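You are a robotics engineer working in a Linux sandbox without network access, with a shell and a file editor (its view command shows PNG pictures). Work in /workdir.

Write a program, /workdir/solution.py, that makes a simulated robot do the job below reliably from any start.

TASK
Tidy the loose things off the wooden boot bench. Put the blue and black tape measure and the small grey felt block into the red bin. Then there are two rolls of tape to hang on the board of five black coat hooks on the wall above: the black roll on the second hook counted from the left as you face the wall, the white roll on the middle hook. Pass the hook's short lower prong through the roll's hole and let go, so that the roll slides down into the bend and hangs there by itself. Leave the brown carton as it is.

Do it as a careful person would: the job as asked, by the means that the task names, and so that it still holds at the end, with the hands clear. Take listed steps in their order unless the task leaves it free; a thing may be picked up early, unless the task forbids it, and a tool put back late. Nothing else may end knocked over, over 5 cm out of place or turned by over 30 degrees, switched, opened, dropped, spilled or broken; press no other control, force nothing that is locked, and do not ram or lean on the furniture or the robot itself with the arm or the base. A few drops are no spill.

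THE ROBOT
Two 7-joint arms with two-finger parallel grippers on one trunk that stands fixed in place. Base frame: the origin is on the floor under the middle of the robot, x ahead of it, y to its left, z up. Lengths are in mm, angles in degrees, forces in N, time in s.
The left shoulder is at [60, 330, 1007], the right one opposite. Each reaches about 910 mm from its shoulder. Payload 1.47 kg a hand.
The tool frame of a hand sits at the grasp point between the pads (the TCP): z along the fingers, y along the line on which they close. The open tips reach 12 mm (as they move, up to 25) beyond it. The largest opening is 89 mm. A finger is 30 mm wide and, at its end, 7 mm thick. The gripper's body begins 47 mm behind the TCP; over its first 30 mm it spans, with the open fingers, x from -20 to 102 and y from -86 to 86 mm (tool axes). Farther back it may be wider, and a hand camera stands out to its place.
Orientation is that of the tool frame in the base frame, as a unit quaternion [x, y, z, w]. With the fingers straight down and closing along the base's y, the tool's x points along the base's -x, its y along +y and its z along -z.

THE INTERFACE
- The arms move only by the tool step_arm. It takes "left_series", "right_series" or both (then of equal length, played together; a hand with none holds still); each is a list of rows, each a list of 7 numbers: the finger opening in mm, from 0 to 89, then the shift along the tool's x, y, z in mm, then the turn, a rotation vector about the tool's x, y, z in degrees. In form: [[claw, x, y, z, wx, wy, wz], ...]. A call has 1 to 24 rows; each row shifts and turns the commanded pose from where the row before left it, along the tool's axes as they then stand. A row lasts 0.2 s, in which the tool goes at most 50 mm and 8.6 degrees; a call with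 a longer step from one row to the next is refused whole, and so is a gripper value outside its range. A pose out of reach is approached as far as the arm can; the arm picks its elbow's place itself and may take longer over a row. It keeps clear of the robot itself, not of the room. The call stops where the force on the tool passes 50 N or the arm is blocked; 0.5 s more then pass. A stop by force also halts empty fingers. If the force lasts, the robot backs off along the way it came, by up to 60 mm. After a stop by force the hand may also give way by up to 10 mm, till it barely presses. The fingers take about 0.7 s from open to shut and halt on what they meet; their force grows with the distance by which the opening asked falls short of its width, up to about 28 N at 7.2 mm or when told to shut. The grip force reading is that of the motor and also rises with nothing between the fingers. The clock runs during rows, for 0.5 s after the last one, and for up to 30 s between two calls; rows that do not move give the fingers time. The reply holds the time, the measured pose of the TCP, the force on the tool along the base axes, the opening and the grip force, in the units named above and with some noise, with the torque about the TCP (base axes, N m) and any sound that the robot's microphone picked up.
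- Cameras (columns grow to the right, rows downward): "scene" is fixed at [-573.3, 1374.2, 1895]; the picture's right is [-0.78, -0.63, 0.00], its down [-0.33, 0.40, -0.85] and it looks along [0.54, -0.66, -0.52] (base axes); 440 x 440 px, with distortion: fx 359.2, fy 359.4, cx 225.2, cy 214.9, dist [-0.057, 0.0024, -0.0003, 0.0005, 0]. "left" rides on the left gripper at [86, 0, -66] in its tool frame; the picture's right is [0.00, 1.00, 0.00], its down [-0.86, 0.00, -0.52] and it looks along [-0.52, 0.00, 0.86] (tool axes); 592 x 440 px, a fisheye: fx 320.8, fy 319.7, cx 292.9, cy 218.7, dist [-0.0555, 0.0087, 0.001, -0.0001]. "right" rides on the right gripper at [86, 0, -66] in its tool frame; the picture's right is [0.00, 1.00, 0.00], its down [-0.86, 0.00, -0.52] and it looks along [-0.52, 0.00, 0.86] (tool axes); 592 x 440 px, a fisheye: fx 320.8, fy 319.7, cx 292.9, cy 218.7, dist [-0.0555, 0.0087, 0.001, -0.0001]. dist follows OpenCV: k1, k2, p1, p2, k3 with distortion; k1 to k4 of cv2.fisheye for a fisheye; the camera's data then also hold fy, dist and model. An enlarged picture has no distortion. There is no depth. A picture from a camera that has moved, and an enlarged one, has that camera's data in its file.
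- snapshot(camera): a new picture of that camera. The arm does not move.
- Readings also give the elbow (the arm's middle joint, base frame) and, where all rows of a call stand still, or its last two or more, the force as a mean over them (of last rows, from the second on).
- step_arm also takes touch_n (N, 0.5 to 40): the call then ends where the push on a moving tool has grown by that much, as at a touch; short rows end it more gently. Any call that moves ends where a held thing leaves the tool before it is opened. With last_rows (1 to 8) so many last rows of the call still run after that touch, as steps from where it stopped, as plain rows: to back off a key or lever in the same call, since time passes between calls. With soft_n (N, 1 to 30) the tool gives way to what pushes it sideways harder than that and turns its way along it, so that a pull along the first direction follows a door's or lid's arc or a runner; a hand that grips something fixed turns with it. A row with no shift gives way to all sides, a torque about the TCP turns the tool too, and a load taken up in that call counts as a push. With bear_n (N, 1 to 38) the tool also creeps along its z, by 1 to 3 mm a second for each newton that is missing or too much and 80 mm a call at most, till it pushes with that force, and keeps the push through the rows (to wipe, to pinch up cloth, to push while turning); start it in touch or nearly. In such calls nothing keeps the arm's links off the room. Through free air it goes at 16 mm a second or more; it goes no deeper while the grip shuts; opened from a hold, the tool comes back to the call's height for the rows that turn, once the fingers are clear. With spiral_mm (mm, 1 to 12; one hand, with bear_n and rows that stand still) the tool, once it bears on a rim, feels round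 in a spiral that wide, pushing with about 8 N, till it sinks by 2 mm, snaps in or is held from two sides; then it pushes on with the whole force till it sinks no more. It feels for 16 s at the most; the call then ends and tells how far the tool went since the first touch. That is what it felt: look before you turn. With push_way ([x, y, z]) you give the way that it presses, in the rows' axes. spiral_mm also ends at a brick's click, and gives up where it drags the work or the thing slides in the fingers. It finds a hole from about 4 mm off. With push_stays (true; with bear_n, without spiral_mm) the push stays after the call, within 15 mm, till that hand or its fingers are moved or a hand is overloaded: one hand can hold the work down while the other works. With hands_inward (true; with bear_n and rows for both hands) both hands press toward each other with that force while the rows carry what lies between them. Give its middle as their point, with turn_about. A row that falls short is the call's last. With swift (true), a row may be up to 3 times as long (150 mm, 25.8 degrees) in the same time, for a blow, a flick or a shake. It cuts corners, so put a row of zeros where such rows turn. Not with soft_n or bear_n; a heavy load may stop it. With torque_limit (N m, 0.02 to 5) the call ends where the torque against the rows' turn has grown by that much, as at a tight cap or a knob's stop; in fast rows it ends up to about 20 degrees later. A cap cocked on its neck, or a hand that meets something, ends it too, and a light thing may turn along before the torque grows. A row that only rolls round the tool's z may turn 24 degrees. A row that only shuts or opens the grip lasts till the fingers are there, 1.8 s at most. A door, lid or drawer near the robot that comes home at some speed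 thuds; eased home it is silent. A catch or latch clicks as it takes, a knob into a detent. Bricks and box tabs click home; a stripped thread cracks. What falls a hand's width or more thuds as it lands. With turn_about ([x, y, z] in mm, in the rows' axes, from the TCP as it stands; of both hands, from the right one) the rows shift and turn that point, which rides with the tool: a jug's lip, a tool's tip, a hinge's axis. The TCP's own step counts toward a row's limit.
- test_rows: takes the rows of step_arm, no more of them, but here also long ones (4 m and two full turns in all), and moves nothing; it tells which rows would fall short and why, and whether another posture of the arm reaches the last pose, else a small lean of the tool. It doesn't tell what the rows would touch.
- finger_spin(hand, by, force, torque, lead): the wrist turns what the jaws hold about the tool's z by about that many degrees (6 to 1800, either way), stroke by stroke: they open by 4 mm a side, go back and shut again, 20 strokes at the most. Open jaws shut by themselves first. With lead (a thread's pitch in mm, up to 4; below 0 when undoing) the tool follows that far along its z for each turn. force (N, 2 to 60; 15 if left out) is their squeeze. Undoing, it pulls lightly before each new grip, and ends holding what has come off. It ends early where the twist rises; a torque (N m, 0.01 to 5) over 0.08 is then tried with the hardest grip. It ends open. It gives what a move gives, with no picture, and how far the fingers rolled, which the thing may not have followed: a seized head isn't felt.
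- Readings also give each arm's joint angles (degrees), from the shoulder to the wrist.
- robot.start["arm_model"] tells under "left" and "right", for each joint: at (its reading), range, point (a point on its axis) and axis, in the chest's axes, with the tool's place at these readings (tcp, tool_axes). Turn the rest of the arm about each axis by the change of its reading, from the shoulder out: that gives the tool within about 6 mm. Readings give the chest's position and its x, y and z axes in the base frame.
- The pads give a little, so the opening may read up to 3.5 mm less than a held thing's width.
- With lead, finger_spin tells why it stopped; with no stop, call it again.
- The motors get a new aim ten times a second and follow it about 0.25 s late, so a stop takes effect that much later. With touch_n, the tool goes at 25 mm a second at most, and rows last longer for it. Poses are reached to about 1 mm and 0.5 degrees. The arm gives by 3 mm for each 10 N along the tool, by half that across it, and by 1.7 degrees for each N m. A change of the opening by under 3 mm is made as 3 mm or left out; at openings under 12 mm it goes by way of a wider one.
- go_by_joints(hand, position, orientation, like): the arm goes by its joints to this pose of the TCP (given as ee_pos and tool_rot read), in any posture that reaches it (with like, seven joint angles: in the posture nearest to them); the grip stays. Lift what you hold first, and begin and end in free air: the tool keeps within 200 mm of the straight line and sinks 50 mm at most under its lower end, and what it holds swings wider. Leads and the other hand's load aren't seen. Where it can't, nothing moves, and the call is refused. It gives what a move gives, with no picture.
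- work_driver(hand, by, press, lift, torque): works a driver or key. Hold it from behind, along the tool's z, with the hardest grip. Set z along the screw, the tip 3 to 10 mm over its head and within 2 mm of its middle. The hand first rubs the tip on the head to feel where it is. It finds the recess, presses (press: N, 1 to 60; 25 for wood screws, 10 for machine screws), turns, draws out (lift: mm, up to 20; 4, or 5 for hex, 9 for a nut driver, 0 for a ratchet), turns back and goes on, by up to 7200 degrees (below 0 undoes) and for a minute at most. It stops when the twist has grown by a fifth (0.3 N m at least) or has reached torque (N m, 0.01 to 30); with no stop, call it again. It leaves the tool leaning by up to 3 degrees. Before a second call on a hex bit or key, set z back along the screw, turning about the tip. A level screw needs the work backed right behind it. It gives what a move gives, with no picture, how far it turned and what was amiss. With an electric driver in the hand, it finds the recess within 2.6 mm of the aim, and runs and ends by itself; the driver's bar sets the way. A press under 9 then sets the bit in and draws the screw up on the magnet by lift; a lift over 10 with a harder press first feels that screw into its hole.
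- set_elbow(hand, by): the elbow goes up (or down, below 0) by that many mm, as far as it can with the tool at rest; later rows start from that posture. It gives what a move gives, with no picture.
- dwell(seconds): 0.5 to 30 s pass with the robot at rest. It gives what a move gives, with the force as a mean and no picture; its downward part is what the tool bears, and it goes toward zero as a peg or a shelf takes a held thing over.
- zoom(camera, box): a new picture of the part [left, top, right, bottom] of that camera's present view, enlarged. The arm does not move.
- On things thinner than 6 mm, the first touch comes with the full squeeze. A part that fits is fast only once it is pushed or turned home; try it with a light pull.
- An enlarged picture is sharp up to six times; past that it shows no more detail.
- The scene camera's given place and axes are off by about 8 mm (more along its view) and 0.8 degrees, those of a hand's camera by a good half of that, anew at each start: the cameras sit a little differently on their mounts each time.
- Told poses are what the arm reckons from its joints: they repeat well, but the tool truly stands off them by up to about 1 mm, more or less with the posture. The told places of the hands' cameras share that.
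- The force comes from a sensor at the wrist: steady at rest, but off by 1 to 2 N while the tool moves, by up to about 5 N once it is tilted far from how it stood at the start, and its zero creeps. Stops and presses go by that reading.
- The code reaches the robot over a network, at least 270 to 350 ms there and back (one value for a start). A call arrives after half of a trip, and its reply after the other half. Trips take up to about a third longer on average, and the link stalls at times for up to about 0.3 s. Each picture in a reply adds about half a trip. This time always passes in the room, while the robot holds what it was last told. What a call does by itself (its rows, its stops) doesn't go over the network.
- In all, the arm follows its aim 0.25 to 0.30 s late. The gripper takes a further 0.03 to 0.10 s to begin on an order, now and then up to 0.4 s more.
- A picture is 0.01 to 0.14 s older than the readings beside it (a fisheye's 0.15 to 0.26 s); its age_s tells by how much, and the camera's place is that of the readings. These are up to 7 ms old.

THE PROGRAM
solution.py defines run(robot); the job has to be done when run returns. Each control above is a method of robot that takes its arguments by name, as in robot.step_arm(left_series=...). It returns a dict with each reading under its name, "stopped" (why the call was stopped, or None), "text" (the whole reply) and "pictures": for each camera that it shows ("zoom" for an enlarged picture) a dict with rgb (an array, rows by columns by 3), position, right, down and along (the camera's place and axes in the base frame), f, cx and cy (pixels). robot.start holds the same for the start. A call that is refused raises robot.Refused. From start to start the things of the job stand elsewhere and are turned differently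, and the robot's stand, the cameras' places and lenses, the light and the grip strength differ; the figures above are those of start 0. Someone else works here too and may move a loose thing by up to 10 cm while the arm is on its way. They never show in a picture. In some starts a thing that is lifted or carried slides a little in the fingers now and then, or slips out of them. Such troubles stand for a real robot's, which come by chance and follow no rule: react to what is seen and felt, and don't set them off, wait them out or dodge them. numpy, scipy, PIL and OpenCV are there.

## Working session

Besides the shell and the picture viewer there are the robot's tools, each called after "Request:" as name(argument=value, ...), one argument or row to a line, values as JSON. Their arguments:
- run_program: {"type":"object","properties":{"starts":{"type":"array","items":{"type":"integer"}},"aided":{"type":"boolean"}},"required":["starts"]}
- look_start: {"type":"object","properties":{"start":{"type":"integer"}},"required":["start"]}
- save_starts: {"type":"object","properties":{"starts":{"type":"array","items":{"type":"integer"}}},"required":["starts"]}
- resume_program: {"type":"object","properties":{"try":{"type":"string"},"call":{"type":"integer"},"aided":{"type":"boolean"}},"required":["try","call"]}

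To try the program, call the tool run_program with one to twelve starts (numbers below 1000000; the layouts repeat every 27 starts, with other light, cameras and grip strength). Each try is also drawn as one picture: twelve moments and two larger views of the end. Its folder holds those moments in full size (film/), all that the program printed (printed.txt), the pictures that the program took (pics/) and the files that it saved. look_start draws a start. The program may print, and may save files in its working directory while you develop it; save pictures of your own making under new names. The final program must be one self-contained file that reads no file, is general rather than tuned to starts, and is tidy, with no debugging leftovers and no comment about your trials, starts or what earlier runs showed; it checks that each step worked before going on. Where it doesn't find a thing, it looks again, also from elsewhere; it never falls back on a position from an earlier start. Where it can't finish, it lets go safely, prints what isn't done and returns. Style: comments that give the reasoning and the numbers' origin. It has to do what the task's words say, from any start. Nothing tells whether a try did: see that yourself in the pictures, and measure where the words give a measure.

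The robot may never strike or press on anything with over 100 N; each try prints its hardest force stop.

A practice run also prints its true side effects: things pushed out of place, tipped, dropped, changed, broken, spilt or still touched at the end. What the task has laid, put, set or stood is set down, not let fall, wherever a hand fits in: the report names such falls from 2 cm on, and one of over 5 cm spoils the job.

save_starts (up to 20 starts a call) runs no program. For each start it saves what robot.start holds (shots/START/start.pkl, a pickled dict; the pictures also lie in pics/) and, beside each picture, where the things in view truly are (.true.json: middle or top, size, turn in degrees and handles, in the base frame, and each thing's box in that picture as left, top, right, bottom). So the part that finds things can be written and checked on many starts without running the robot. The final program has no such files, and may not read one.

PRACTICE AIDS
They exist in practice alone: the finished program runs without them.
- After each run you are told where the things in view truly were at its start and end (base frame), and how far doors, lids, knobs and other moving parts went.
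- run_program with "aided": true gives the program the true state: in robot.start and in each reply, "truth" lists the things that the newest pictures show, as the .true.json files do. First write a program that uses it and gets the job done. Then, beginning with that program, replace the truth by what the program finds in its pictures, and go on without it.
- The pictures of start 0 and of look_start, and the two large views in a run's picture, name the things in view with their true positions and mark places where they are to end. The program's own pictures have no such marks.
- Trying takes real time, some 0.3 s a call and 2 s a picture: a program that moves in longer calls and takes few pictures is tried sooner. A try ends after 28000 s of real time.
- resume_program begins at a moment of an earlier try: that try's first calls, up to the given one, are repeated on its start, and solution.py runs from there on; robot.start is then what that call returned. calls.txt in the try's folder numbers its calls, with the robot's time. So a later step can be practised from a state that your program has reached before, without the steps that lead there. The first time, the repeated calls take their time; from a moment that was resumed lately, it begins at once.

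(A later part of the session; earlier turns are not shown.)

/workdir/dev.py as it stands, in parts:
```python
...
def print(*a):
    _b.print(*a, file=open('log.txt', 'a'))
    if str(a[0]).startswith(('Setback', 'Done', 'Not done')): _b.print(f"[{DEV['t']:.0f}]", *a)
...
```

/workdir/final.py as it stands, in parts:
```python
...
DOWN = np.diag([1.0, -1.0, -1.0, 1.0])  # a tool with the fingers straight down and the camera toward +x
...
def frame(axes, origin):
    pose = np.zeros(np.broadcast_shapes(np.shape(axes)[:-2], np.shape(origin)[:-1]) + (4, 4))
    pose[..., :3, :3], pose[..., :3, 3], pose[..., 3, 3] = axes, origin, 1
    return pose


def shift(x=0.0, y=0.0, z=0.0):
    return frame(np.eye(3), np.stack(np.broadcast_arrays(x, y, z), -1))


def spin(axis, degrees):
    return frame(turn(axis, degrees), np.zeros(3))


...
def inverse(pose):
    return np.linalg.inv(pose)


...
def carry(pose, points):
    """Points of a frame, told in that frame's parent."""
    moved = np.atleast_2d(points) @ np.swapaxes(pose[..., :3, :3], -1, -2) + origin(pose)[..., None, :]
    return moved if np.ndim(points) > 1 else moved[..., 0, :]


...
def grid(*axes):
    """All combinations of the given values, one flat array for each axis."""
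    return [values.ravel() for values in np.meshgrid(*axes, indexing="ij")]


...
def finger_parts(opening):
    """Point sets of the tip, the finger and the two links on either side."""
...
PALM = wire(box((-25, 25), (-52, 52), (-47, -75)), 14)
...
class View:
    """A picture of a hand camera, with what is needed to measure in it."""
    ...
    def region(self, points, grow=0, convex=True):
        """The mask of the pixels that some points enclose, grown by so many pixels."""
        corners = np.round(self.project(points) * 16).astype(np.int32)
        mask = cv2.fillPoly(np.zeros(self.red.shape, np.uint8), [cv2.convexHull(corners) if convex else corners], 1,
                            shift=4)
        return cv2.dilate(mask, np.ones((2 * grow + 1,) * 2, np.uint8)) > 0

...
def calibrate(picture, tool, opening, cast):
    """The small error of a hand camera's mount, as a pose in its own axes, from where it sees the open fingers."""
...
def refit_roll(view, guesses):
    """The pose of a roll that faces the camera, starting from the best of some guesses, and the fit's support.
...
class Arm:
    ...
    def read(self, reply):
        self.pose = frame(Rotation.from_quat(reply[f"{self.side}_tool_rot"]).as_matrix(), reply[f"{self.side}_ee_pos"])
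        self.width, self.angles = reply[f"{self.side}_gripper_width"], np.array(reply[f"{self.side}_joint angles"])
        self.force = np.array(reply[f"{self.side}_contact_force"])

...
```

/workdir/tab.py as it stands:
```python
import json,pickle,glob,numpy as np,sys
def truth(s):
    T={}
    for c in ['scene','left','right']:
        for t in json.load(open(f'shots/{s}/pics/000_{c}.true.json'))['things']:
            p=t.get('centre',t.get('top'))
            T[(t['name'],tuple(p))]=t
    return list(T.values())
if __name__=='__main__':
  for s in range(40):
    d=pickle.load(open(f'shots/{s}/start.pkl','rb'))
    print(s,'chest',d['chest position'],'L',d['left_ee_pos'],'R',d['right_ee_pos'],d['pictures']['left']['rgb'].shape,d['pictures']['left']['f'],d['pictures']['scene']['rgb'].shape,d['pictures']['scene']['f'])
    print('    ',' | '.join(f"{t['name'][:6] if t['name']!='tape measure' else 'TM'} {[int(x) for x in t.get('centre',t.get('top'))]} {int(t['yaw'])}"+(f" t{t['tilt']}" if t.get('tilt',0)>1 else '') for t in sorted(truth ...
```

```bash
cd /workdir && sed -n 1230,1590p solution.py
```

```text
class Job:
    def __init__(self, robot):
        self.robot = robot
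        self.arms = [Arm(robot, side) for side in ("left", "right")]
        self.bin = Thing("red bin", "red", [BIN])
        self.black, self.white = Thing("black roll", "black", [ROLL]), Thing("white roll", "white", [ROLL])
        self.measure = Thing("tape measure", "blue and black", tape_measure_shapes())
        self.block = Thing("felt block", "grey", block_shapes())
        # They are sought in this order, so that a roll or the carton's label isn't taken for something smaller.
        self.room = Room(things=[self.bin, Thing("carton", "brown", [CARTON]), self.black, self.white,
                                 self.measure, self.block])
        self.hook_numbers, self.hung = {self.black: 2, self.white: 3}, []
        self.tried = []  # the grasps that were used in the present step

    # ------------------------------------------------------------------ looking at the bench

    def update(self, view, held=None):
        """Take in what a view shows of the bench. Returns the things that it shows."""
        room = self.room
        # The wall's direction is known best from afar, its distance from close by.
        room.wall = refit_wall(view, room.wall, 0.1)[0]
        on_bench, seen = bench_region(view, room), []
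        for thing in room.things:
            if thing is held or thing in self.hung:
                continue
            found = locate(view, room.wall, on_bench, thing, self.bin)
            if found and thing.is_seen(*found, view.eye):
                seen.append(thing)
            if thing.pose is not None and thing is not self.bin and (found or thing.shape is not CARTON):
                view.hidden |= view.region(carry(thing.pose, thing.shape.points()))
        return seen

    def look(self, arm):
        view = arm.view()
        if arm.load:
            thing, held = arm.load
            view.hidden |= view.region(carry(arm.pose @ held, thing.shape.points()), 12)
        return self.update(view, arm.load and arm.load[0])

    def first_look(self):
        views = [arm.view(self.robot.start["pictures"][arm.side]) for arm in self.arms]
        self.room.wall = find_wall(views)
        for yaw in (25, -25):  # no bench in view: turn the cameras to the sides, where they stand
            if self.room.wall is None:
                for arm in self.arms:
                    arm.follow([arm.home @ spin(Z, yaw)])
                    views.append(arm.view())
                self.room.wall = find_wall(views)
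        if self.room.wall is None:
            raise Setback("the bench was not found")
        for view in views:
            self.update(view)

    def nearest_first(self, place):
        """The arms by their distance from a place. One that is at work already has a head start."""
        return sorted(self.arms, key=lambda arm: norm(arm.chain.shoulder - place) - 150 * arm.is_out())

    def visit(self, poses):
        """Bring either hand to the first of some poses that can be reached. Returns its arm, or None."""
        arms = self.nearest_first(origin(poses[0]))
        return next((arm for arm in arms for pose in poses if self.travel(arm, [pose])), None)

    def search(self, thing):
        """Look for a thing from higher up: first where it was seen last, then all along the bench."""
        wall, (low, high), thing.pose = self.room.wall, self.room.bench_ends(), None
        stations = [(along, 400) for along in np.linspace(low + 150, high - 100, 4)]
        if thing.last_place is not None:
            last = carry(inverse(wall), thing.last_place)[1]
            stations = [(last, 260), (last + 90, 330), (last - 90, 330),
                        *sorted(stations, key=lambda station: abs(station[0] - last))]
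        for along, height in stations:
            # Leaning by 30 degrees, the camera looks straight down at the middle of the bench.
            places = wall @ shift(np.array([-230, -290, -350]), np.clip(along, low, high), height)
            arm = self.visit(places @ spin(Y, -30) @ DOWN)
            if arm:
                arm.grip(WIDE_OPEN)  # shut fingers would hide the middle of the picture
                if thing in self.look(arm):
                    return
        raise Setback(f"the {thing.name} was not found")

    # ------------------------------------------------------------------ getting about

    def other(self, arm):
        return self.arms[arm is self.arms[0]]

    def space(self, arm, load, alone=True):
        """The space of an arm; if `alone`, as it will be once the other arm is parked."""
        other = self.other(arm)
        posture = other.home_angles if alone and other.is_out() else other.angles
        return Space(self.room, arm.chain, load, other.chain.balls(posture, HAND_BALLS))

    def travel(self, arm, work, onward=None, alone=True):
        """Go to the first of the poses `work`, in a posture in which straight moves along them can follow, and from
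        which the target `onward` is near. Returns whether there was a way."""
        if alone and self.other(arm).is_out():
            if not self.space(arm, arm.load).target(work):
                return False
            self.park(self.other(arm))
        space = self.space(arm, arm.load, alone=False)
        if space.is_at_hand(arm, work):
            arm.follow(work[:1])
            return True
        for _ in range(8):
            target = space.target(work, onward)
            if not target:
                break
            way_out = space.roomy(arm.pose)
            posture, margin = space.trace(arm.angles, [arm.pose, way_out])
            draw_back = not is_near(arm.pose, way_out, 1, 1) and margin > min(space.margin(arm.angles), 0) - 5
            route = space.route(posture if draw_back else arm.angles, target)
            if route is None:
                break
            if draw_back:
                arm.follow([way_out])
            if arm.drive(*route) and space.trace(arm.angles, [arm.pose, *work])[1] > 0:
                arm.follow(work[:1])
                return True
        return False

    def park(self, arm):
        """Take an arm back to where it stood at first, if possible in the same posture. Returns whether it is there."""
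        home = Target([arm.home], arm.home_angles[None], np.zeros(1))
        return not arm.is_out() or self.travel(arm, home.work, home, alone=False)

    def park_both(self):
        if not all([self.park(arm) for arm in self.arms]):
            raise Setback("no way back was found for an arm")

    # ------------------------------------------------------------------ picking up and setting down

    def plan(self, thing, deliveries):
        """The cheapest arm and grasp with which a thing can be taken and also delivered, and the delivery's target.

        deliveries(arm, load, grasp) yields the ways to deliver it, each as a cost and the poses of that work.
        """
        grasps = (roll_grasps if thing.shape is ROLL else block_grasps)(self.room, thing)
        best, choice = np.inf, None
        for arm in self.nearest_first(origin(thing.pose)):
            empty, options = self.space(arm, None), []
            for grasp in grasps:
                if arm.chain.reaches(np.array([grasp.pose, above(grasp.pose)])).all():
                    # After a setback another grasp gets its chance. The one that the hand is over already is kept
                    # if at all possible, since every other needs a new look.
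                    used = sum(np.allclose(grasp.held, other.held) for other in self.tried)
                    away = not is_near(arm.pose, above(grasp.pose), *CONFIRMED)
                    options.append((grasp.cost + 30 * used + 80 * away + 20 * self.other(arm).is_out(), grasp))
            for cost, grasp in sorted(options, key=lambda option: option[0])[:80]:
                if cost + 25 > best:  # the ways cost about that much at the least
                    break
                load, work = (thing, grasp.held), [above(grasp.pose), grasp.pose]
                laden = self.space(arm, load)
                targets = ((price, laden.target(poses)) for price, poses in deliveries(arm, load, grasp))
                price, onward = next((pair for pair in itertools.islice(targets, 8) if pair[1]), (0, None))
                fetch = onward and empty.target(work, onward)
                if fetch:
                    total = cost + price + fetch.cost_from(arm.angles)
                    if total < best:
                        best, choice = total, (arm, grasp, onward)
        if choice is None:
            raise NoWay(f"no way was found to take the {thing.name} where it belongs")
        return choice

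    def take(self, thing, deliveries):
        """Pick a thing up. It may have been moved meanwhile, so the hand goes down only right after a look
        from straight above has confirmed the plan. Returns the arm."""
        seen_from = None
        for _ in range(7):
            if thing.pose is None:
                self.search(thing)
            arm, grasp, onward = self.plan(thing, deliveries)
            goal = above(grasp.pose)
            arm.grip(min(arm.opening, grasp.opening))  # the narrower opening is the safer one on the way
            if not self.travel(arm, [goal, grasp.pose], onward):
                self.tried.append(grasp)
                continue
            arm.grip(grasp.opening)
            if seen_from is not None and is_near(seen_from, goal, *CONFIRMED):
                break
            seen_from, expected = arm.pose, origin(thing.pose)
            if thing not in self.look(arm):
                self.search(thing)
                if norm(origin(thing.pose) - expected) > 8:  # else it has stayed, and only the hand's shadow hid it
                    seen_from = None
        else:
            raise Setback(f"the hand did not come to stand over the {thing.name}")
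        self.tried.append(grasp)
        arm.settle(goal)
        if arm.feel(grasp.pose, 4) and origin(arm.pose)[2] > origin(grasp.pose)[2] + 3:
            raise Setback(f"the hand touched something on its way down to the {thing.name}")
        arm.grip(0)
        if abs(arm.width - grasp.width) > 7:
            width = arm.width
            arm.grip(grasp.opening)
            raise Setback(f"the fingers shut to {width:.0f} mm on the {thing.name}")
        arm.load, thing.pose = (thing, grasp.held), None
        arm.follow([goal], 15)
        return arm

    def set_down(self, arm, spots):
        """Put what the hand holds on the best of spots(), as they are after a look from close by."""
        thing, held = arm.load
        for _ in range(4):
            self.look(arm)
            start = arm.pose
            options = itertools.islice(set_down_work(self.room, arm, arm.load, arm.width, start, spots()), 30)
            over, down = next((work for _, work in options if self.travel(arm, work)), (None, None))
            if over is None:
                raise Setback(f"no place was found for the {thing.name}")
            if is_near(start, over, 60, 45):
                break
        arm.settle(over)
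        # The thing may have slid down between the pads, so it is the touch that tells where it stands.
        touched = arm.feel(shift(z=-12) @ down, 3)
        if not touched or origin(arm.pose)[2] > origin(down)[2] + 50:
            raise Setback(f"the {thing.name} did not come to stand where it should")
        arm.load = None
        thing.put(thing.shape, down @ held, CLOSE)
        arm.grip(loosened(arm.width))
        arm.follow([over], 25)

    def move(self, thing, spots):
        """Take a thing to one of spots(), and see where it has come to stand."""
        arm = self.take(thing, lambda arm, load, grasp: set_down_work(self.room, arm, load, grasp.width, grasp.pose,
                                                                      spots()))
        self.set_down(arm, spots)
        if thing not in self.look(arm):
            self.search(thing)

    def stow(self, thing):
        """Put a thing into the bin; by way of a nearer spot on the bench, if no arm and grasp serve at both ends."""
        waiting = self.block if thing is self.measure else None
        for _ in range(3):
            if self.bin.pose is None:
                self.search(self.bin)
            try:
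                self.move(thing, lambda: bin_spots(self.bin, thing, waiting))
            except NoWay:
                source, target = origin(thing.pose), origin(self.bin.pose)
                if not self.bin.covers(source):  # if it fell in and the hand doesn't fit there, it may stay
                    self.move(thing, lambda: bench_spots(self.room, self.bin, thing, source, target))
            if self.bin.covers(origin(thing.pose)):
                return
        raise Setback(f"the {thing.name} could not be brought to the bin")

    # ------------------------------------------------------------------ the rolls

    def find_hooks(self):
        """Look at the wall from in front of the rolls, then from further along it, till all five hooks show."""
        wall = self.room.wall
        rolls = [origin(roll.pose) for roll in (self.black, self.white) if roll.pose is not None]
        middle = carry(inverse(wall), np.mean(rolls or [arm.chain.shoulder for arm in self.arms], 0))[1] - 60
        places = [middle, middle - 300, middle + 300]
        for _ in range(5):
            arm = places and self.visit(wall @ shift(np.array([-330, -280, -400]), places.pop(0), 920)
                                        @ spin(Y, -115) @ DOWN)
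            rack, hooks = find_rack(arm.view(), wall) if arm else (None, 0)
            if hooks == 5:
                self.room.rack = rack
                return
            if rack is not None:
                places.insert(0, carry(inverse(wall), origin(rack))[1])
        raise Setback("the five hooks were not found")

    def hanging_work(self, load, hook):
        """The hand's poses for seeing the hook over the roll's rim and for threading, if it has room there."""
        poses = np.array([threading_pose(hook, SIGHTING, SIGHTING_LIFT), threading_pose(hook, READY),
                          threading_pose(hook, HOME + 4)]) @ inverse(load[1])
        hand = carry(poses[-1], hand_points(RELEASE))
        if all(other.distance(hand).min() > 10 for other in self.hung):
            yield 0, [*poses, poses[-1] @ spin(Y, -10)]  # the hand will have to make up for the roll's sagging

    def measure_grip(self, arm):
        """Take a picture and find in it how the roll sits in the fingers: it can pivot there, and slide out."""
        (roll, held), view = arm.load, arm.view()
        pivot, slide = grid(np.arange(-45, 46, 3), np.arange(-24, 25, 2))
        pose, support = refit_roll(view, arm.pose @ spin(Y, pivot) @ held @ shift(z=slide))
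        if support < 0.3:
            raise Setback(f"the {roll.name} could not be made out in the fingers")
        arm.load = roll, inverse(arm.pose) @ pose
        for ring in (pose, *(other.pose for other in self.hung)):
            view.hidden |= view.region(carry(ring, ROLL.hull), 4)
        return view

    def aim(self, arm, number):
        """Line the roll up with the gap. Roll and hooks are measured in one picture, so the camera's error cancels."""
        for doubt in (8, 4, 4, 4, 4):
            rack, shares = refit_rack(self.measure_grip(arm), self.room.rack, doubt)
            if shares.sum() < 1:
                self.room.rack = None
                raise Setback("the hooks could not be made out from close by")
            self.room.rack, hook = rack, hook_pose(rack, number)
            work = [threading_pose(hook, depth) @ inverse(arm.load[1]) for depth in (READY, HOME + 4)]
            lined_up = is_near(arm.pose, work[0], 2, 2)
            if not self.travel(arm, work):
                raise Setback("the hook is out of reach, as the roll now sits in the fingers")
            arm.settle(work[0])
            if lined_up:
                return hook
        raise Setback("the roll could not be lined up with the hook")

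    def thread(self, arm, hook):
        """Slide the roll onto the lower prong. Returns whether a picture shows it far enough on.

        Forces are exact only at rest, and from about 6 N the roll pivots in the fingers. So it goes in steps too
        short to build up that force, and after each step it gives way to what it touches.
        """
        to_tool, axes, free = inverse(arm.load[1]), threading_pose(hook, 0)[:3, :3], arm.rest()
        depth, lift, aside = NEAR, 0.0, 0.0
        if arm.feel(threading_pose(hook, depth) @ to_tool, 4):
            return False
        for _ in range(45):
            up, left, back = push = (arm.rest() - free) @ axes
            touching = norm(push) > 1.0
            if depth >= (SECURE + 2 if touching else HOME) or abs(lift) > 6:
                break
            if touching:  # the upper prong pushes down; anything else is the lower prong's tip
                lift += -0.7 if up < -0.3 * norm(push) else 0.7
                aside += 0.7 * left / norm(push)
                depth -= 1.5 * (back > 1.5)
            else:
                depth += 2.5
            arm.play([threading_pose(hook, depth, lift, aside) @ to_tool])
        self.measure_grip(arm)
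        top = carry(inverse(threading_pose(hook, 0)) @ arm.pose @ arm.load[1], np.array([47.0, 0, 0]))
        return -top[2] >= SECURE and abs(top[0] - 47) < 8

    def bring(self, roll, number):
        """Take a roll from the bench, thread it onto its hook and let go."""
        hook = hook_pose(self.room.rack, number)
        arm = self.take(roll, lambda arm, load, grasp: self.hanging_work(load, hook))
        if not any(self.travel(arm, work) for _, work in self.hanging_work(arm.load, hook)):
            raise Setback(f"no way was found to bring the {roll.name} to its hook")
        for _ in range(3):
            if self.thread(arm, self.aim(arm, number)):
                break
            self.back_off(arm)
        else:
            raise Setback(f"the {roll.name} did not go over the prong")
        arm.load, roll.last_place = None, origin(hook)
        arm.grip(loosened(arm.width))  # in two stages, so that it sinks between the pads instead of dropping
        arm.grip(RELEASE)
        self.back_off(arm)

    def hangs(self, roll, number):
        """Look whether a roll is at rest on the lower prong of its hook."""
        hook = hook_pose(self.room.rack, number)
        arm = self.visit(hook @ shift(np.array([-145, -200]), 0, -36) @ spin(Y, -88) @ DOWN)
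        if not arm:
            raise Setback(f"no way was found to look at the hook of the {roll.name}")
        arm.grip(WIDE_OPEN)
        resting, top = hanging_pose(hook), np.array([47.0, 0, 20])
        pose, support = refit_roll(arm.view(), resting @ shift(*grid(*[np.arange(-9, 10, 3)] * 3)))
        return support > 0.3 and norm(carry(pose, top) - carry(resting, top)) < 10

    def hang(self, roll):
        number = self.hook_numbers[roll]
        if self.room.rack is None:
            self.find_hooks()
        hook = hook_pose(self.room.rack, number)
        # A roll that left the fingers at the hook may hang there already.
        if roll.last_place is None or norm(roll.last_place - origin(hook)) > 100:
```

View /workdir/runs/029_start123/film.png

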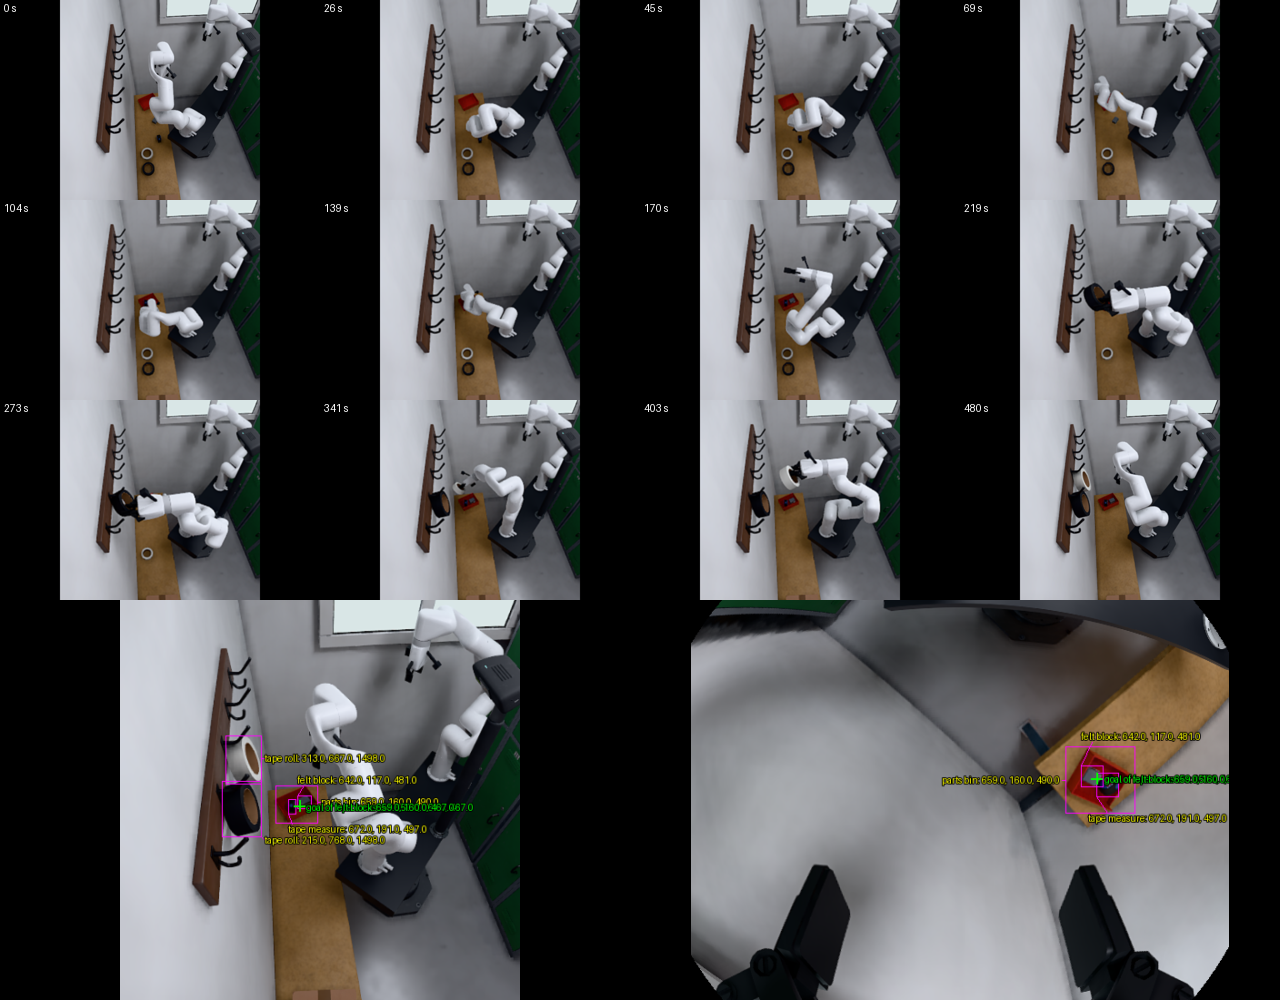

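View /workdir/runs/029_start119/film.png

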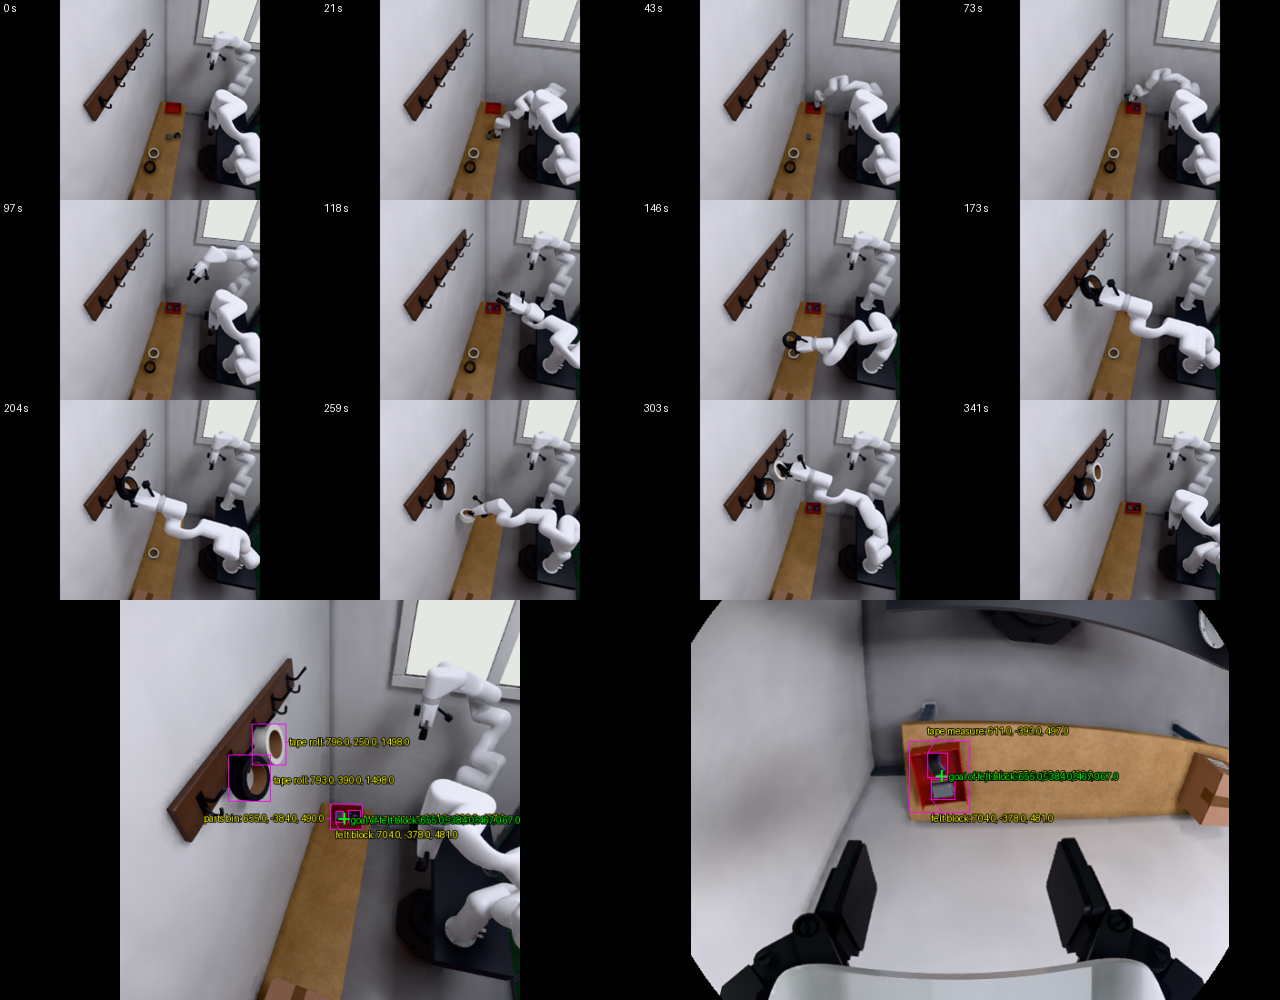

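```bash
cd /workdir/runs/029_start123 && ls . pics | head -120 && cat printed.txt && cut -c1-170 calls.txt | sed -n 150,260p
```

```text
.:
calls.txt
film
film.png
pics
printed.txt
solution.py

pics:
000_left.json
000_left.png
000_right.json
000_right.png
000_scene.json
000_scene.png
006_left.json
006_left.png
021_left.json
021_left.png
030_left.json
030_left.png
038_left.json
038_left.png
044_left.json
044_left.png
055_left.json
055_left.png
061_left.json
061_left.png
069_left.json
069_left.png
074_left.json
074_left.png
085_left.json
085_left.png
094_left.json
094_left.png
106_left.json
106_left.png
119_left.json
119_left.png
123_left.json
123_left.png
173_left.json
173_left.png
179_left.json
179_left.png
186_left.json
186_left.png
201_left.json
201_left.png
202_left.json
202_left.png
211_left.json
211_left.png
221_left.json
221_left.png
237_left.json
237_left.png
239_left.json
239_left.png
282_left.json
282_left.png
288_left.json
288_left.png
Setback: the tape measure slipped out of the fingers.
Setback: the white roll could not be made out in the fingers.
Done.
150 288.1 s step_arm
151 294.0 s step_arm
152 295.9 s set_elbow
153 298.0 s step_arm
154 299.1 s step_arm
155 299.6 s snapshot
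156 301.5 s step_arm
157 302.6 s step_arm
158 303.7 s step_arm
159 309.5 s step_arm
160 311.0 s step_arm
161 313.6 s step_arm
162 317.8 s step_arm
163 321.6 s step_arm
164 325.3 s step_arm
165 327.0 s set_elbow
166 329.5 s step_arm
167 330.7 s step_arm
168 331.1 s snapshot
169 331.7 s snapshot
170 334.9 s step_arm
171 341.2 s step_arm
172 345.1 s step_arm
173 346.8 s set_elbow
174 350.5 s step_arm
175 351.7 s set_elbow
176 352.8 s step_arm
177 353.2 s snapshot
178 354.7 s step_arm
179 358.2 s step_arm
180 361.1 s step_arm
181 362.5 s dwell
182 363.8 s step_arm
183 365.7 s step_arm
184 367.5 s step_arm
185 368.9 s step_arm
186 369.3 s snapshot
187 371.7 s step_arm
188 373.1 s step_arm
189 378.6 s step_arm
190 380.1 s step_arm
191 382.6 s step_arm
192 388.4 s step_arm
193 390.1 s set_elbow
194 393.8 s step_arm
195 395.3 s set_elbow
196 398.1 s step_arm
197 399.5 s set_elbow
198 402.1 s step_arm
199 403.2 s step_arm
200 403.6 s snapshot
201 405.3 s step_arm
202 405.7 s snapshot
203 407.1 s step_arm
204 408.2 s step_arm
205 409.4 s step_arm
206 410.8 s dwell
207 412.7 s step_arm
208 414.1 s dwell
209 415.3 s step_arm
210 416.7 s dwell
211 417.8 s step_arm
212 419.1 s dwell
213 420.3 s step_arm
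214 421.7 s dwell
215 422.8 s step_arm
216 424.1 s dwell
217 426.0 s step_arm
218 427.4 s dwell
219 428.5 s step_arm
220 429.9 s dwell
221 431.1 s step_arm
222 432.5 s dwell
223 433.6 s step_arm
224 435.0 s dwell
225 436.1 s step_arm
226 437.6 s dwell
227 438.7 s step_arm
228 440.1 s dwell
229 441.2 s step_arm
230 442.6 s dwell
231 443.8 s step_arm
232 445.1 s dwell
233 446.2 s step_arm
234 447.5 s dwell
235 448.6 s step_arm
236 450.0 s dwell
237 451.1 s step_arm
238 452.6 s dwell
239 453.7 s step_arm
240 455.1 s dwell
241 456.3 s step_arm
242 457.7 s dwell
243 458.1 s snapshot
244 459.6 s step_arm
245 460.9 s step_arm
246 463.6 s step_arm
247 465.1 s step_arm
248 466.6 s step_arm
249 467.0 s snapshot
250 473.5 s step_arm
251 474.8 s set_elbow
252 477.1 s step_arm
253 478.4 s set_elbow
254 479.5 s step_arm
```

```bash
cd /workdir/runs/029_start123/pics && python -c "
import cv2, numpy as np
ims=[cv2.imread(f'{n}_left.png') for n in ('186','201','202','211','221','237')]
cv2.imwrite('/workdir/v123.png', np.vstack([np.hstack(ims[:3]),np.hstack(ims[3:])]))
"; cat 202_left.json; cd /workdir; cat tv.py | head -60; cat dev.py
```

```text
{"position": [196.2, 487.3, 1588.4], "right": [0.7069, -0.7073, -0.0012], "down": [-0.3873, -0.3856, -0.8374], "along": [0.5919, 0.5925, -0.5466], "f": 320.8, "cx": 292.9, "cy": 218.7, "fy": 319.7, "dist": [-0.0555, 0.0087, 0.001, -0.0001], "model": "fisheye", "age_s": 0.192}import pickle,time,sys
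for f in ['a_geometry','b_things','c_vision']: exec(open(f'parts/{f}.py').read())
from tab import truth
np.set_printoptions(precision=2,suppress=True,linewidth=200)
def toolpose(d,n): return frame(Rotation.from_quat(d[n+'_tool_rot']).as_matrix(),d[n+'_ee_pos'])
def mkview(p,tool,w,mount,cast):
    v=View(p,mount,cast)
    for part in [PALM,*finger_parts(w)]: v.hidden|=v.region(carry(tool,part),3)
    return v
def castof(p):
    c=np.median((p['rgb'][60:380,100:500].reshape(-1,3)+1.0)/(p['rgb'][60:380,100:500,1].reshape(-1,1)+1.0),0);return c
def things():
    return [Thing('bin','red',[BIN]),Thing('black','black',[ROLL]),Thing('white','white',[ROLL]),Thing('tm','blue and black',tape_measure_shapes()),Thing('block','grey',block_shapes()),Thing('carton','brown',[CARTON])]
def truths(s):
    T=truth(s);h=[t for t in T if 'second' in t['name']][0];yaw=h['yaw']+90
    wall=spin(Z,yaw)@shift(np.array(h['top'])@turn(Z,yaw)[:,0]+55,0,460)
    rolls=sorted([t for t in T if t['name']=='tape roll'],key=lambda t:-carry(inverse(wall),t['centre'])[1])
    g=lambda n:[t for t in T if t['name']==n][0]
    return wall,dict(bin=g('parts bin'),black=rolls[0],white=rolls[1],tm=g('tape measure'),block=g('felt block'))
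if __name__=='__main__':
  E={};W=[]
  for s in range(int(sys.argv[1]),int(sys.argv[2])):
    d=pickle.load(open(f'shots/{s}/start.pkl','rb'));t0=time.time();V=[]
    for n in('left','right'):
        p=d['pictures'][n];tool=toolpose(d,n);w=d[n+'_gripper_width'];cast=castof(p)
        V.append(mkview(p,tool,w,calibrate(p,tool,w,cast),cast))
    wall=find_wall(V);tw,T=truths(s);e=step_between(tw,wall);W.append(e[[0,5]]);line=f'{s} wall {e[0]:.1f} {e[5]:.2f} |'
    for v in V:
        th=things();wl=refit_wall(v,wall,0.3)[0];ob=bench_region(v,Room([],wl))
        for t in th:
            r=locate(v,wl,ob,t,th[0])
            if r is None: line+=f' {t.name}:-';continue
            if t.name=='carton': line+=f" carton:{(carry(inverse(tw),origin(r[1]))-carry(inverse(tw),T['black']['centre']))[:2].round()}";continue
            t.shape,t.pose=r[:2];dp=origin(t.pose)[:2]-T[t.name]['centre'][:2]
            dy=(np.degrees(np.arctan2(t.pose[1,0],t.pose[0,0]))-T[t.name]['yaw']+90)%180-90 if t.shape is not ROLL else 0
            E.setdefault(t.name,[]).append([*dp,dy])
            line+=f" {t.name}:{norm(dp):.0f}"+(f"/{dy:.0f}" if dy else '')+('F' if t.shape is not t.shapes[0] else '')
            if t.shape is ROLL: v.hidden|=v.region(carry(t.pose,ROLL.hull))
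        line+=' |'
    print(line,round(time.time()-t0,1))
  print('wall',np.mean(W,0),np.std(W,0))
  for k,e in E.items(): e=np.array(e);print(k,len(e),np.median(e,0),1.48*np.median(np.abs(e-np.median(e,0)),0))


# ======================= DEV WRAPPER (not part of the final program) =======================
import pickle as _pk, time as _tm
np.set_printoptions(precision=1, suppress=True, linewidth=200)
DEV = dict(Q=[], t=0, truth=[], S=[], calls=0, tests=0, cpu=_tm.process_time())
class _Spy:
    def __init__(s, r): s._r = r; s.start = r.start; s.Refused = r.Refused; DEV['truth'] = r.start.get('truth', [])
    def __getattr__(s, n):
        f = getattr(s._r, n)
        def g(**k):
            DEV['calls'] += 1
            try: d = f(**k)
            except s.Refused as e:
                print('   refused', n, str(e)[:200]); raise
            if 'time' in d: DEV['t'] = d['time']
            if 'left_elbow' in d: DEV['Q'].append((DEV['calls'], n, {a: d[a] for a in d if a.startswith(('left_', 'right_'))}))
            if n == 'test_rows':
                DEV['tests'] += 1
                open('tests.txt', 'a').write(f"c{DEV['calls']} {len(list(k.values())[0])} {d['text'][:400]}\n")
            if n == 'snapshot' and 'truth' in d: DEV['truth'] = d['truth']
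            if d.get('stopped') and 'as much as was asked' not in d['stopped']: print('   STOPPED', n, d['stopped'])
            for l in d.get('text', '').split('\n'):
                if 'sound' in l.lower() or 'heard' in l.lower(): print('   SOUND', l[:150])
            return d
        return g
import builtins as _b
def print(*a):
    _b.print(*a, file=open('log.txt', 'a'))
    if str(a[0]).startswith(('Setback', 'Done', 'Not done')): _b.print(f"[{DEV['t']:.0f}]", *a)
def _log(*a): print(f"[{DEV['t']:.0f}s c{DEV['calls']}]", *a)
def _true(name, near):
    T = [t for t in DEV['truth'] if t['name'] == name or name in t['name']]
    return min(T, key=lambda t: norm(np.array(t.get('centre', t.get('top'))) - near)) if T else None
_N = {'red bin': 'parts bin', 'black roll': 'tape roll', 'white roll': 'tape roll', 'tape measure': 'tape measure', 'felt block': 'felt block'}
def _wrap(cls, name, after=None, before=None):
    f = getattr(cls, name)
    def g(s, *a, **k):
        if before: before(s, *a, **k)
        r = f(s, *a, **k)
        if after: after(s, r, *a, **k)
        return r
    setattr(cls, name, g)
def _view(s, v, picture=None):
    DEV['S'].append(dict(p=v.lens, side=s.side, tool=s.pose, w=s.width, mount=s.mount, cast=s.cast, truth=DEV['truth'], t=DEV['t'],
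                         load=s.load and (s.load[0].name, s.load[1]), wall=DEV['job'].room.wall, rack=DEV['job'].room.rack,
                         known={t.name: t.pose for t in DEV['job'].room.things}))
def _view2(s, v, picture=None):
    _view(s, v)
    if s.load and s.load[0].shape is not ROLL:
        t = _true(_N[s.load[0].name], origin(s.pose))
        if t: _log('in hand: slid', carry(inverse(s.pose), np.array(t['centre'])) - carry(s.load[1], s.load[0].shape.size[2] / 2 * Z), 'tilt', t['tilt'])
_wrap(Arm, 'view', _view2)
def _upd(s, seen, view, held=None):
    o = ''
    for t in seen:
        if t.name == 'carton': continue
        if norm(origin(t.pose) - view.eye) > 450: continue
        tt = _true(_N[t.name], origin(t.pose))
        if tt is None: o += f" {t.name}@{origin(t.pose).round()}"; continue
        dy = 0 if t.shape is ROLL else (np.degrees(np.arctan2(t.pose[1, 0], t.pose[0, 0])) - tt['yaw'] + 90) % 180 - 90
        o += f" {t.name}{'' if t.shape is t.shapes[0] else '(fallen)'}:{origin(t.pose)[:2] - tt['centre'][:2]}/{dy:.0f}"
    w = s.room.wall
    _log(f"look#{len(DEV['S']) - 1} wall {origin(w) @ w[:3, 0]:.1f} {np.degrees(np.arctan2(w[1, 0], w[0, 0])):.1f}", o)
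_wrap(Job, 'update', _upd)
def _plan(s, r, thing, *a):
    if r is None: _log('plan', thing.name, None); return
    g = r[1]
    if DEV.get('last') is not None and np.allclose(DEV['last'], g.pose, atol=5): return
    DEV['last'] = g.pose
    l = inverse(s.room.wall) @ g.pose
    _log('plan', thing.name, r[0].side, 'at', origin(g.pose), 'lean', round(np.degrees(np.arccos(np.clip(-l[2, 2], -1, 1)))), 'yaw', round(np.degrees(np.arctan2(l[0, 1], -l[1, 1]))), 'open', g.opening, 'cost', round(g.cost), 'held', origin(g.held), 'tests', DEV['tests'], 'cpu', round(_tm.process_time() - DEV['cpu']))
_wrap(Job, 'plan', _plan)
_wrap(Job, 'take', lambda s, r, *a: _log('taken, width', r.width, r.angles.round()))
_wrap(Job, 'search', None, lambda s, t: _log('SEARCH', t.name))
_wrap(Job, '__init__', None, lambda s, r: DEV.update(job=s))
def _feel(s, r, goal, force, mm=5.0):
    if 1: _log('feel', r, 'off', origin(s.pose) - origin(goal), 'F', s.force)
_wrap(Arm, 'feel', _feel)
def _true_rack(wall):
    t = _true('third coat', np.zeros(3)); 
    if t is None: return None
    A = spin(Z, t['yaw'] + 90); return shift(*t['top']) @ A @ shift(-5.7, 0, -32)
def _mg(s, r, arm):
    roll, held = arm.load; tt = _true('tape roll', origin(arm.pose))
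    ax = threading_pose(s.room.wall, 0)[:3, :3]
    _log(f"grip#{len(DEV['S']) - 1} held", carry(held, 20 * Z), 'axis', round(np.degrees(np.arctan2(held[0, 2], -held[2, 2])), 1), 'sup', DEV['sup'],
         *(('roll err', (carry(arm.pose @ held, 20 * Z) - tt['centre']) @ ax, 'tilt', round(np.degrees(np.arccos(np.clip((arm.pose @ held)[2, 2], -1, 1))), 1), tt['tilt']) if tt else ()))
_wrap(Job, 'measure_grip', _mg)
_rr, _rk = refit_roll, refit_rack
def refit_roll(view, g):
    p, sup = _rr(view, g); DEV['sup'] = round(sup, 2); DEV['roll'] = p; return p, sup
def refit_rack(view, rack, doubt):
    r, sh = _rk(view, rack, doubt); tr = _true_rack(None)
    _log('rack', (sh * 100).round(), 'moved', origin(r) - origin(rack), *(('err', (origin(r) - origin(tr)) @ threading_pose(r, 0)[:3, :3]) if tr is not None else ()))
    return r, sh
def _hangs(s, r, roll, n):
    _log('hangs', roll.name, r, 'sup', DEV['sup'], step_between(hanging_pose(hook_pose(s.room.rack, n)), DEV['roll']))
_wrap(Job, 'hangs', _hangs)
def _t0(s, arm, hook): DEV['th'] = []; DEV['hook'] = hook
def _rest(s, f):
    if DEV.get('th') is not None and s.load: DEV['th'].append((carry(inverse(threading_pose(DEV['hook'], 0)) @ s.pose @ s.load[1], np.array([47., 0, 0])) - (47, 0, 0), f @ threading_pose(DEV['hook'], 0)[:3, :3]))
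_wrap(Arm, 'rest', _rest)
def _t1(s, r, arm, hook):
    T = DEV['th']; DEV['th'] = None
    _log('thread', r, arm.angles.round(), len(T), ' '.join(f"{-p[2]:.0f}/{p[0]:.1f}:{(f - T[0][1]).round(1).tolist()}".replace(' ', '') for k, (p, f) in enumerate(T) if norm(f - T[0][1]) > 0.7 or k == len(T) - 1))
_wrap(Job, 'thread', _t1, _t0)
def _parts(sp, q):
    m, r = sp.chain.balls(q, sp.hand); d = sp.room.distance(m) - r
    return f"margin {sp.margin(q).min():.0f} links {d[..., 1:16].min():.0f}@{np.unravel_index(d[..., 1:16].argmin(), d[..., 1:16].shape)[-1] + 1} hand {d[..., 16:].min():.0f} slack {sp.chain.slack(q).min():.0f}"
_dr = Arm.drive
def _drive(s, q, f):
    c = DEV['calls']; r = _dr(s, q, f)
    if not r: _log('DRIVE cut short', s.side, 'calls', DEV['calls'] - c, s.angles.round(), 'goal', q[-1].round())
    return r
Arm.drive = _drive
_fo = Arm.follow
def _follow(s, path, *a):
    tr = s.chain.track(s.angles, glide([s.pose, *path], 30, 6)); _fo(s, path, *a)
    if np.abs(tr[-1] - s.angles).max() > 10: _log('track off', s.side, tr[0].round(), tr[-1].round(), s.angles.round())
Arm.follow = _follow
_tv = Job.travel
def _travel(s, arm, work, *a, **k):
    c, t = DEV['calls'], _tm.process_time(); r = _tv(s, arm, work, *a, **k)
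    if DEV['calls'] - c != 1: _log('travel', arm.side, r, origin(work[0]).round(), 'calls', DEV['calls'] - c, arm.angles.round(), _parts(s.space(arm, arm.load, False), arm.angles), 'cpu', round(_tm.process_time() - t, 1))
    return r
Job.travel = _travel
_run = run
def run(robot):
    try: _run(_Spy(robot))
    finally:
        _log('end; tests', DEV['tests'], 'cpu', round(_tm.process_time() - DEV['cpu']))
        _pk.dump(DEV['S'], open('S.pkl', 'wb')); _pk.dump(DEV['Q'], open('Q.pkl', 'wb'))
```

View /workdir/v123.png

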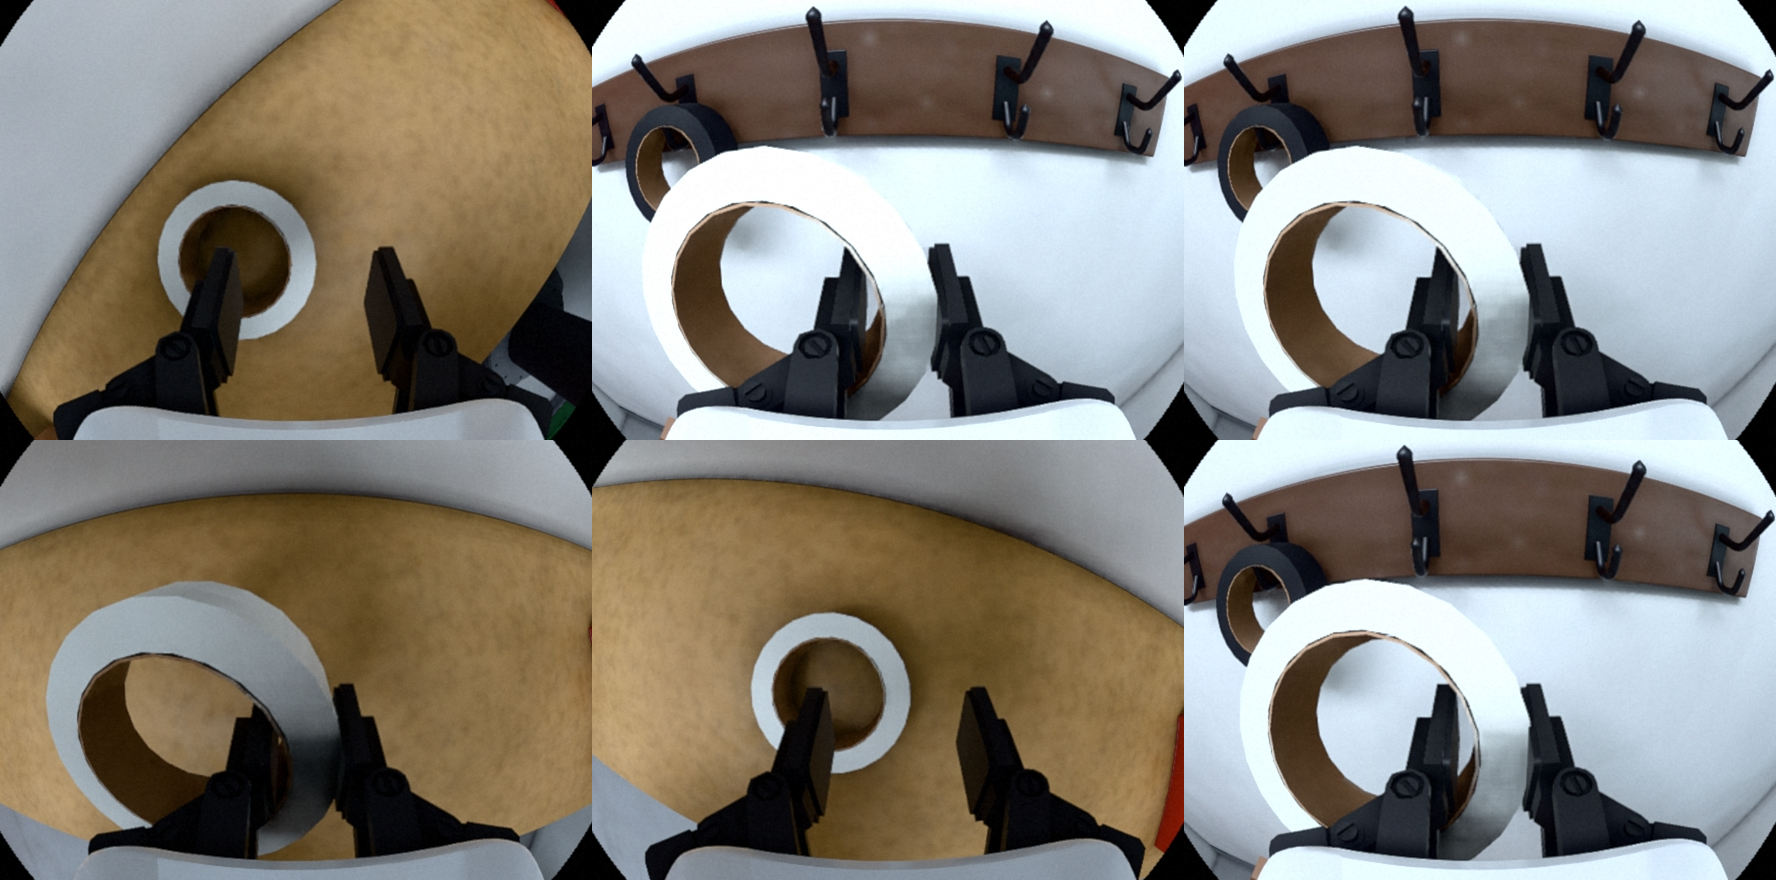

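```bash
cd /workdir && cat > t123.py <<'EOF'
import json,sys
exec(open('final.py').read())
np.set_printoptions(precision=2,suppress=True,linewidth=200)
def load(f):
    p=json.load(open(f+'.json'));p['rgb']=cv2.imread(f+'.png')[...,::-1].copy();return p
a=np.radians(31.2)
CAM=frame(np.c_[(0,1,0),(-np.cos(a),0,-np.sin(a)),(-np.sin(a),0,np.cos(a))],(86,0,-66))
def tool(p): return frame(np.c_[p['right'],p['down'],p['along']],p['position'])@inverse(CAM)
d='runs/029_start123/pics/'
p0=load(d+'000_left');c=p0['rgb'][60:-60,100:-100].reshape(-1,3)+1.0;cast=np.median(c/c[:,1:2],0)
mount=calibrate(p0,tool(p0),88.8,cast);print('cast',cast)
out=[]
for n in ('201','202','237','239','282'):
    p=load(d+n+'_left');T=tool(p)
    for clip in (0,1):
        q=dict(p)
        if clip: q['rgb']=np.minimum(p['rgb'],255/cast.max()*cast)
        v=View(q,mount,cast)
        for part in (PALM,*finger_parts(25)): v.hidden|=v.region(carry(T,part),3)
        best=None
        for side in (1,-1):
            held=inverse(shift(0,43*side,28.5)@spin(Y,-30)@DOWN@shift(z=-5))
            pivot,slide=grid(np.arange(-45,46,3),np.arange(-24,25,2))
            r=refit_roll(v,T@spin(Y,pivot)@held@shift(z=slide))
            if best is None or r[1]>best[1]: best=r
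        h=inverse(T)@best[0]
        print(n,'clip',clip,'sat',(p['rgb'].min(-1)>250).mean().round(2),'support',round(best[1],2),carry(h,20*Z),round(np.degrees(np.arctan2(h[0,2],-h[2,2])),1))
        if n=='201': out.append(np.clip(128+2*(v.red-v.blue),0,255).astype(np.uint8))
cv2.imwrite('v123b.png',np.hstack(out))
EOF
python t123.py
```

```text
cast [0.94 1.   1.06]
201 clip 0 sat 0.08 support 0.23 [  5.79 -40.62  -9.83] 13.1
201 clip 1 sat 0.08 support 0.6 [ -3.7  -44.21  11.68] 23.8
202 clip 0 sat 0.0 support 0.59 [ -3.87 -44.27  11.87] 23.8
202 clip 1 sat 0.0 support 0.6 [ -3.71 -44.2   11.67] 23.8
237 clip 0 sat 0.0 support 0.62 [ -3.72 -43.33  14.22] 29.6
237 clip 1 sat 0.0 support 0.64 [ -3.54 -43.26  13.99] 29.6
239 clip 0 sat 0.01 support 0.59 [ -3.74 -43.3   14.14] 29.6
239 clip 1 sat 0.01 support 0.6 [ -3.52 -43.23  13.89] 29.7
282 clip 0 sat 0.0 support 0.62 [ -3.58 -43.41  14.06] 29.5
282 clip 1 sat 0.0 support 0.63 [ -3.47 -43.37  13.95] 29.5
```

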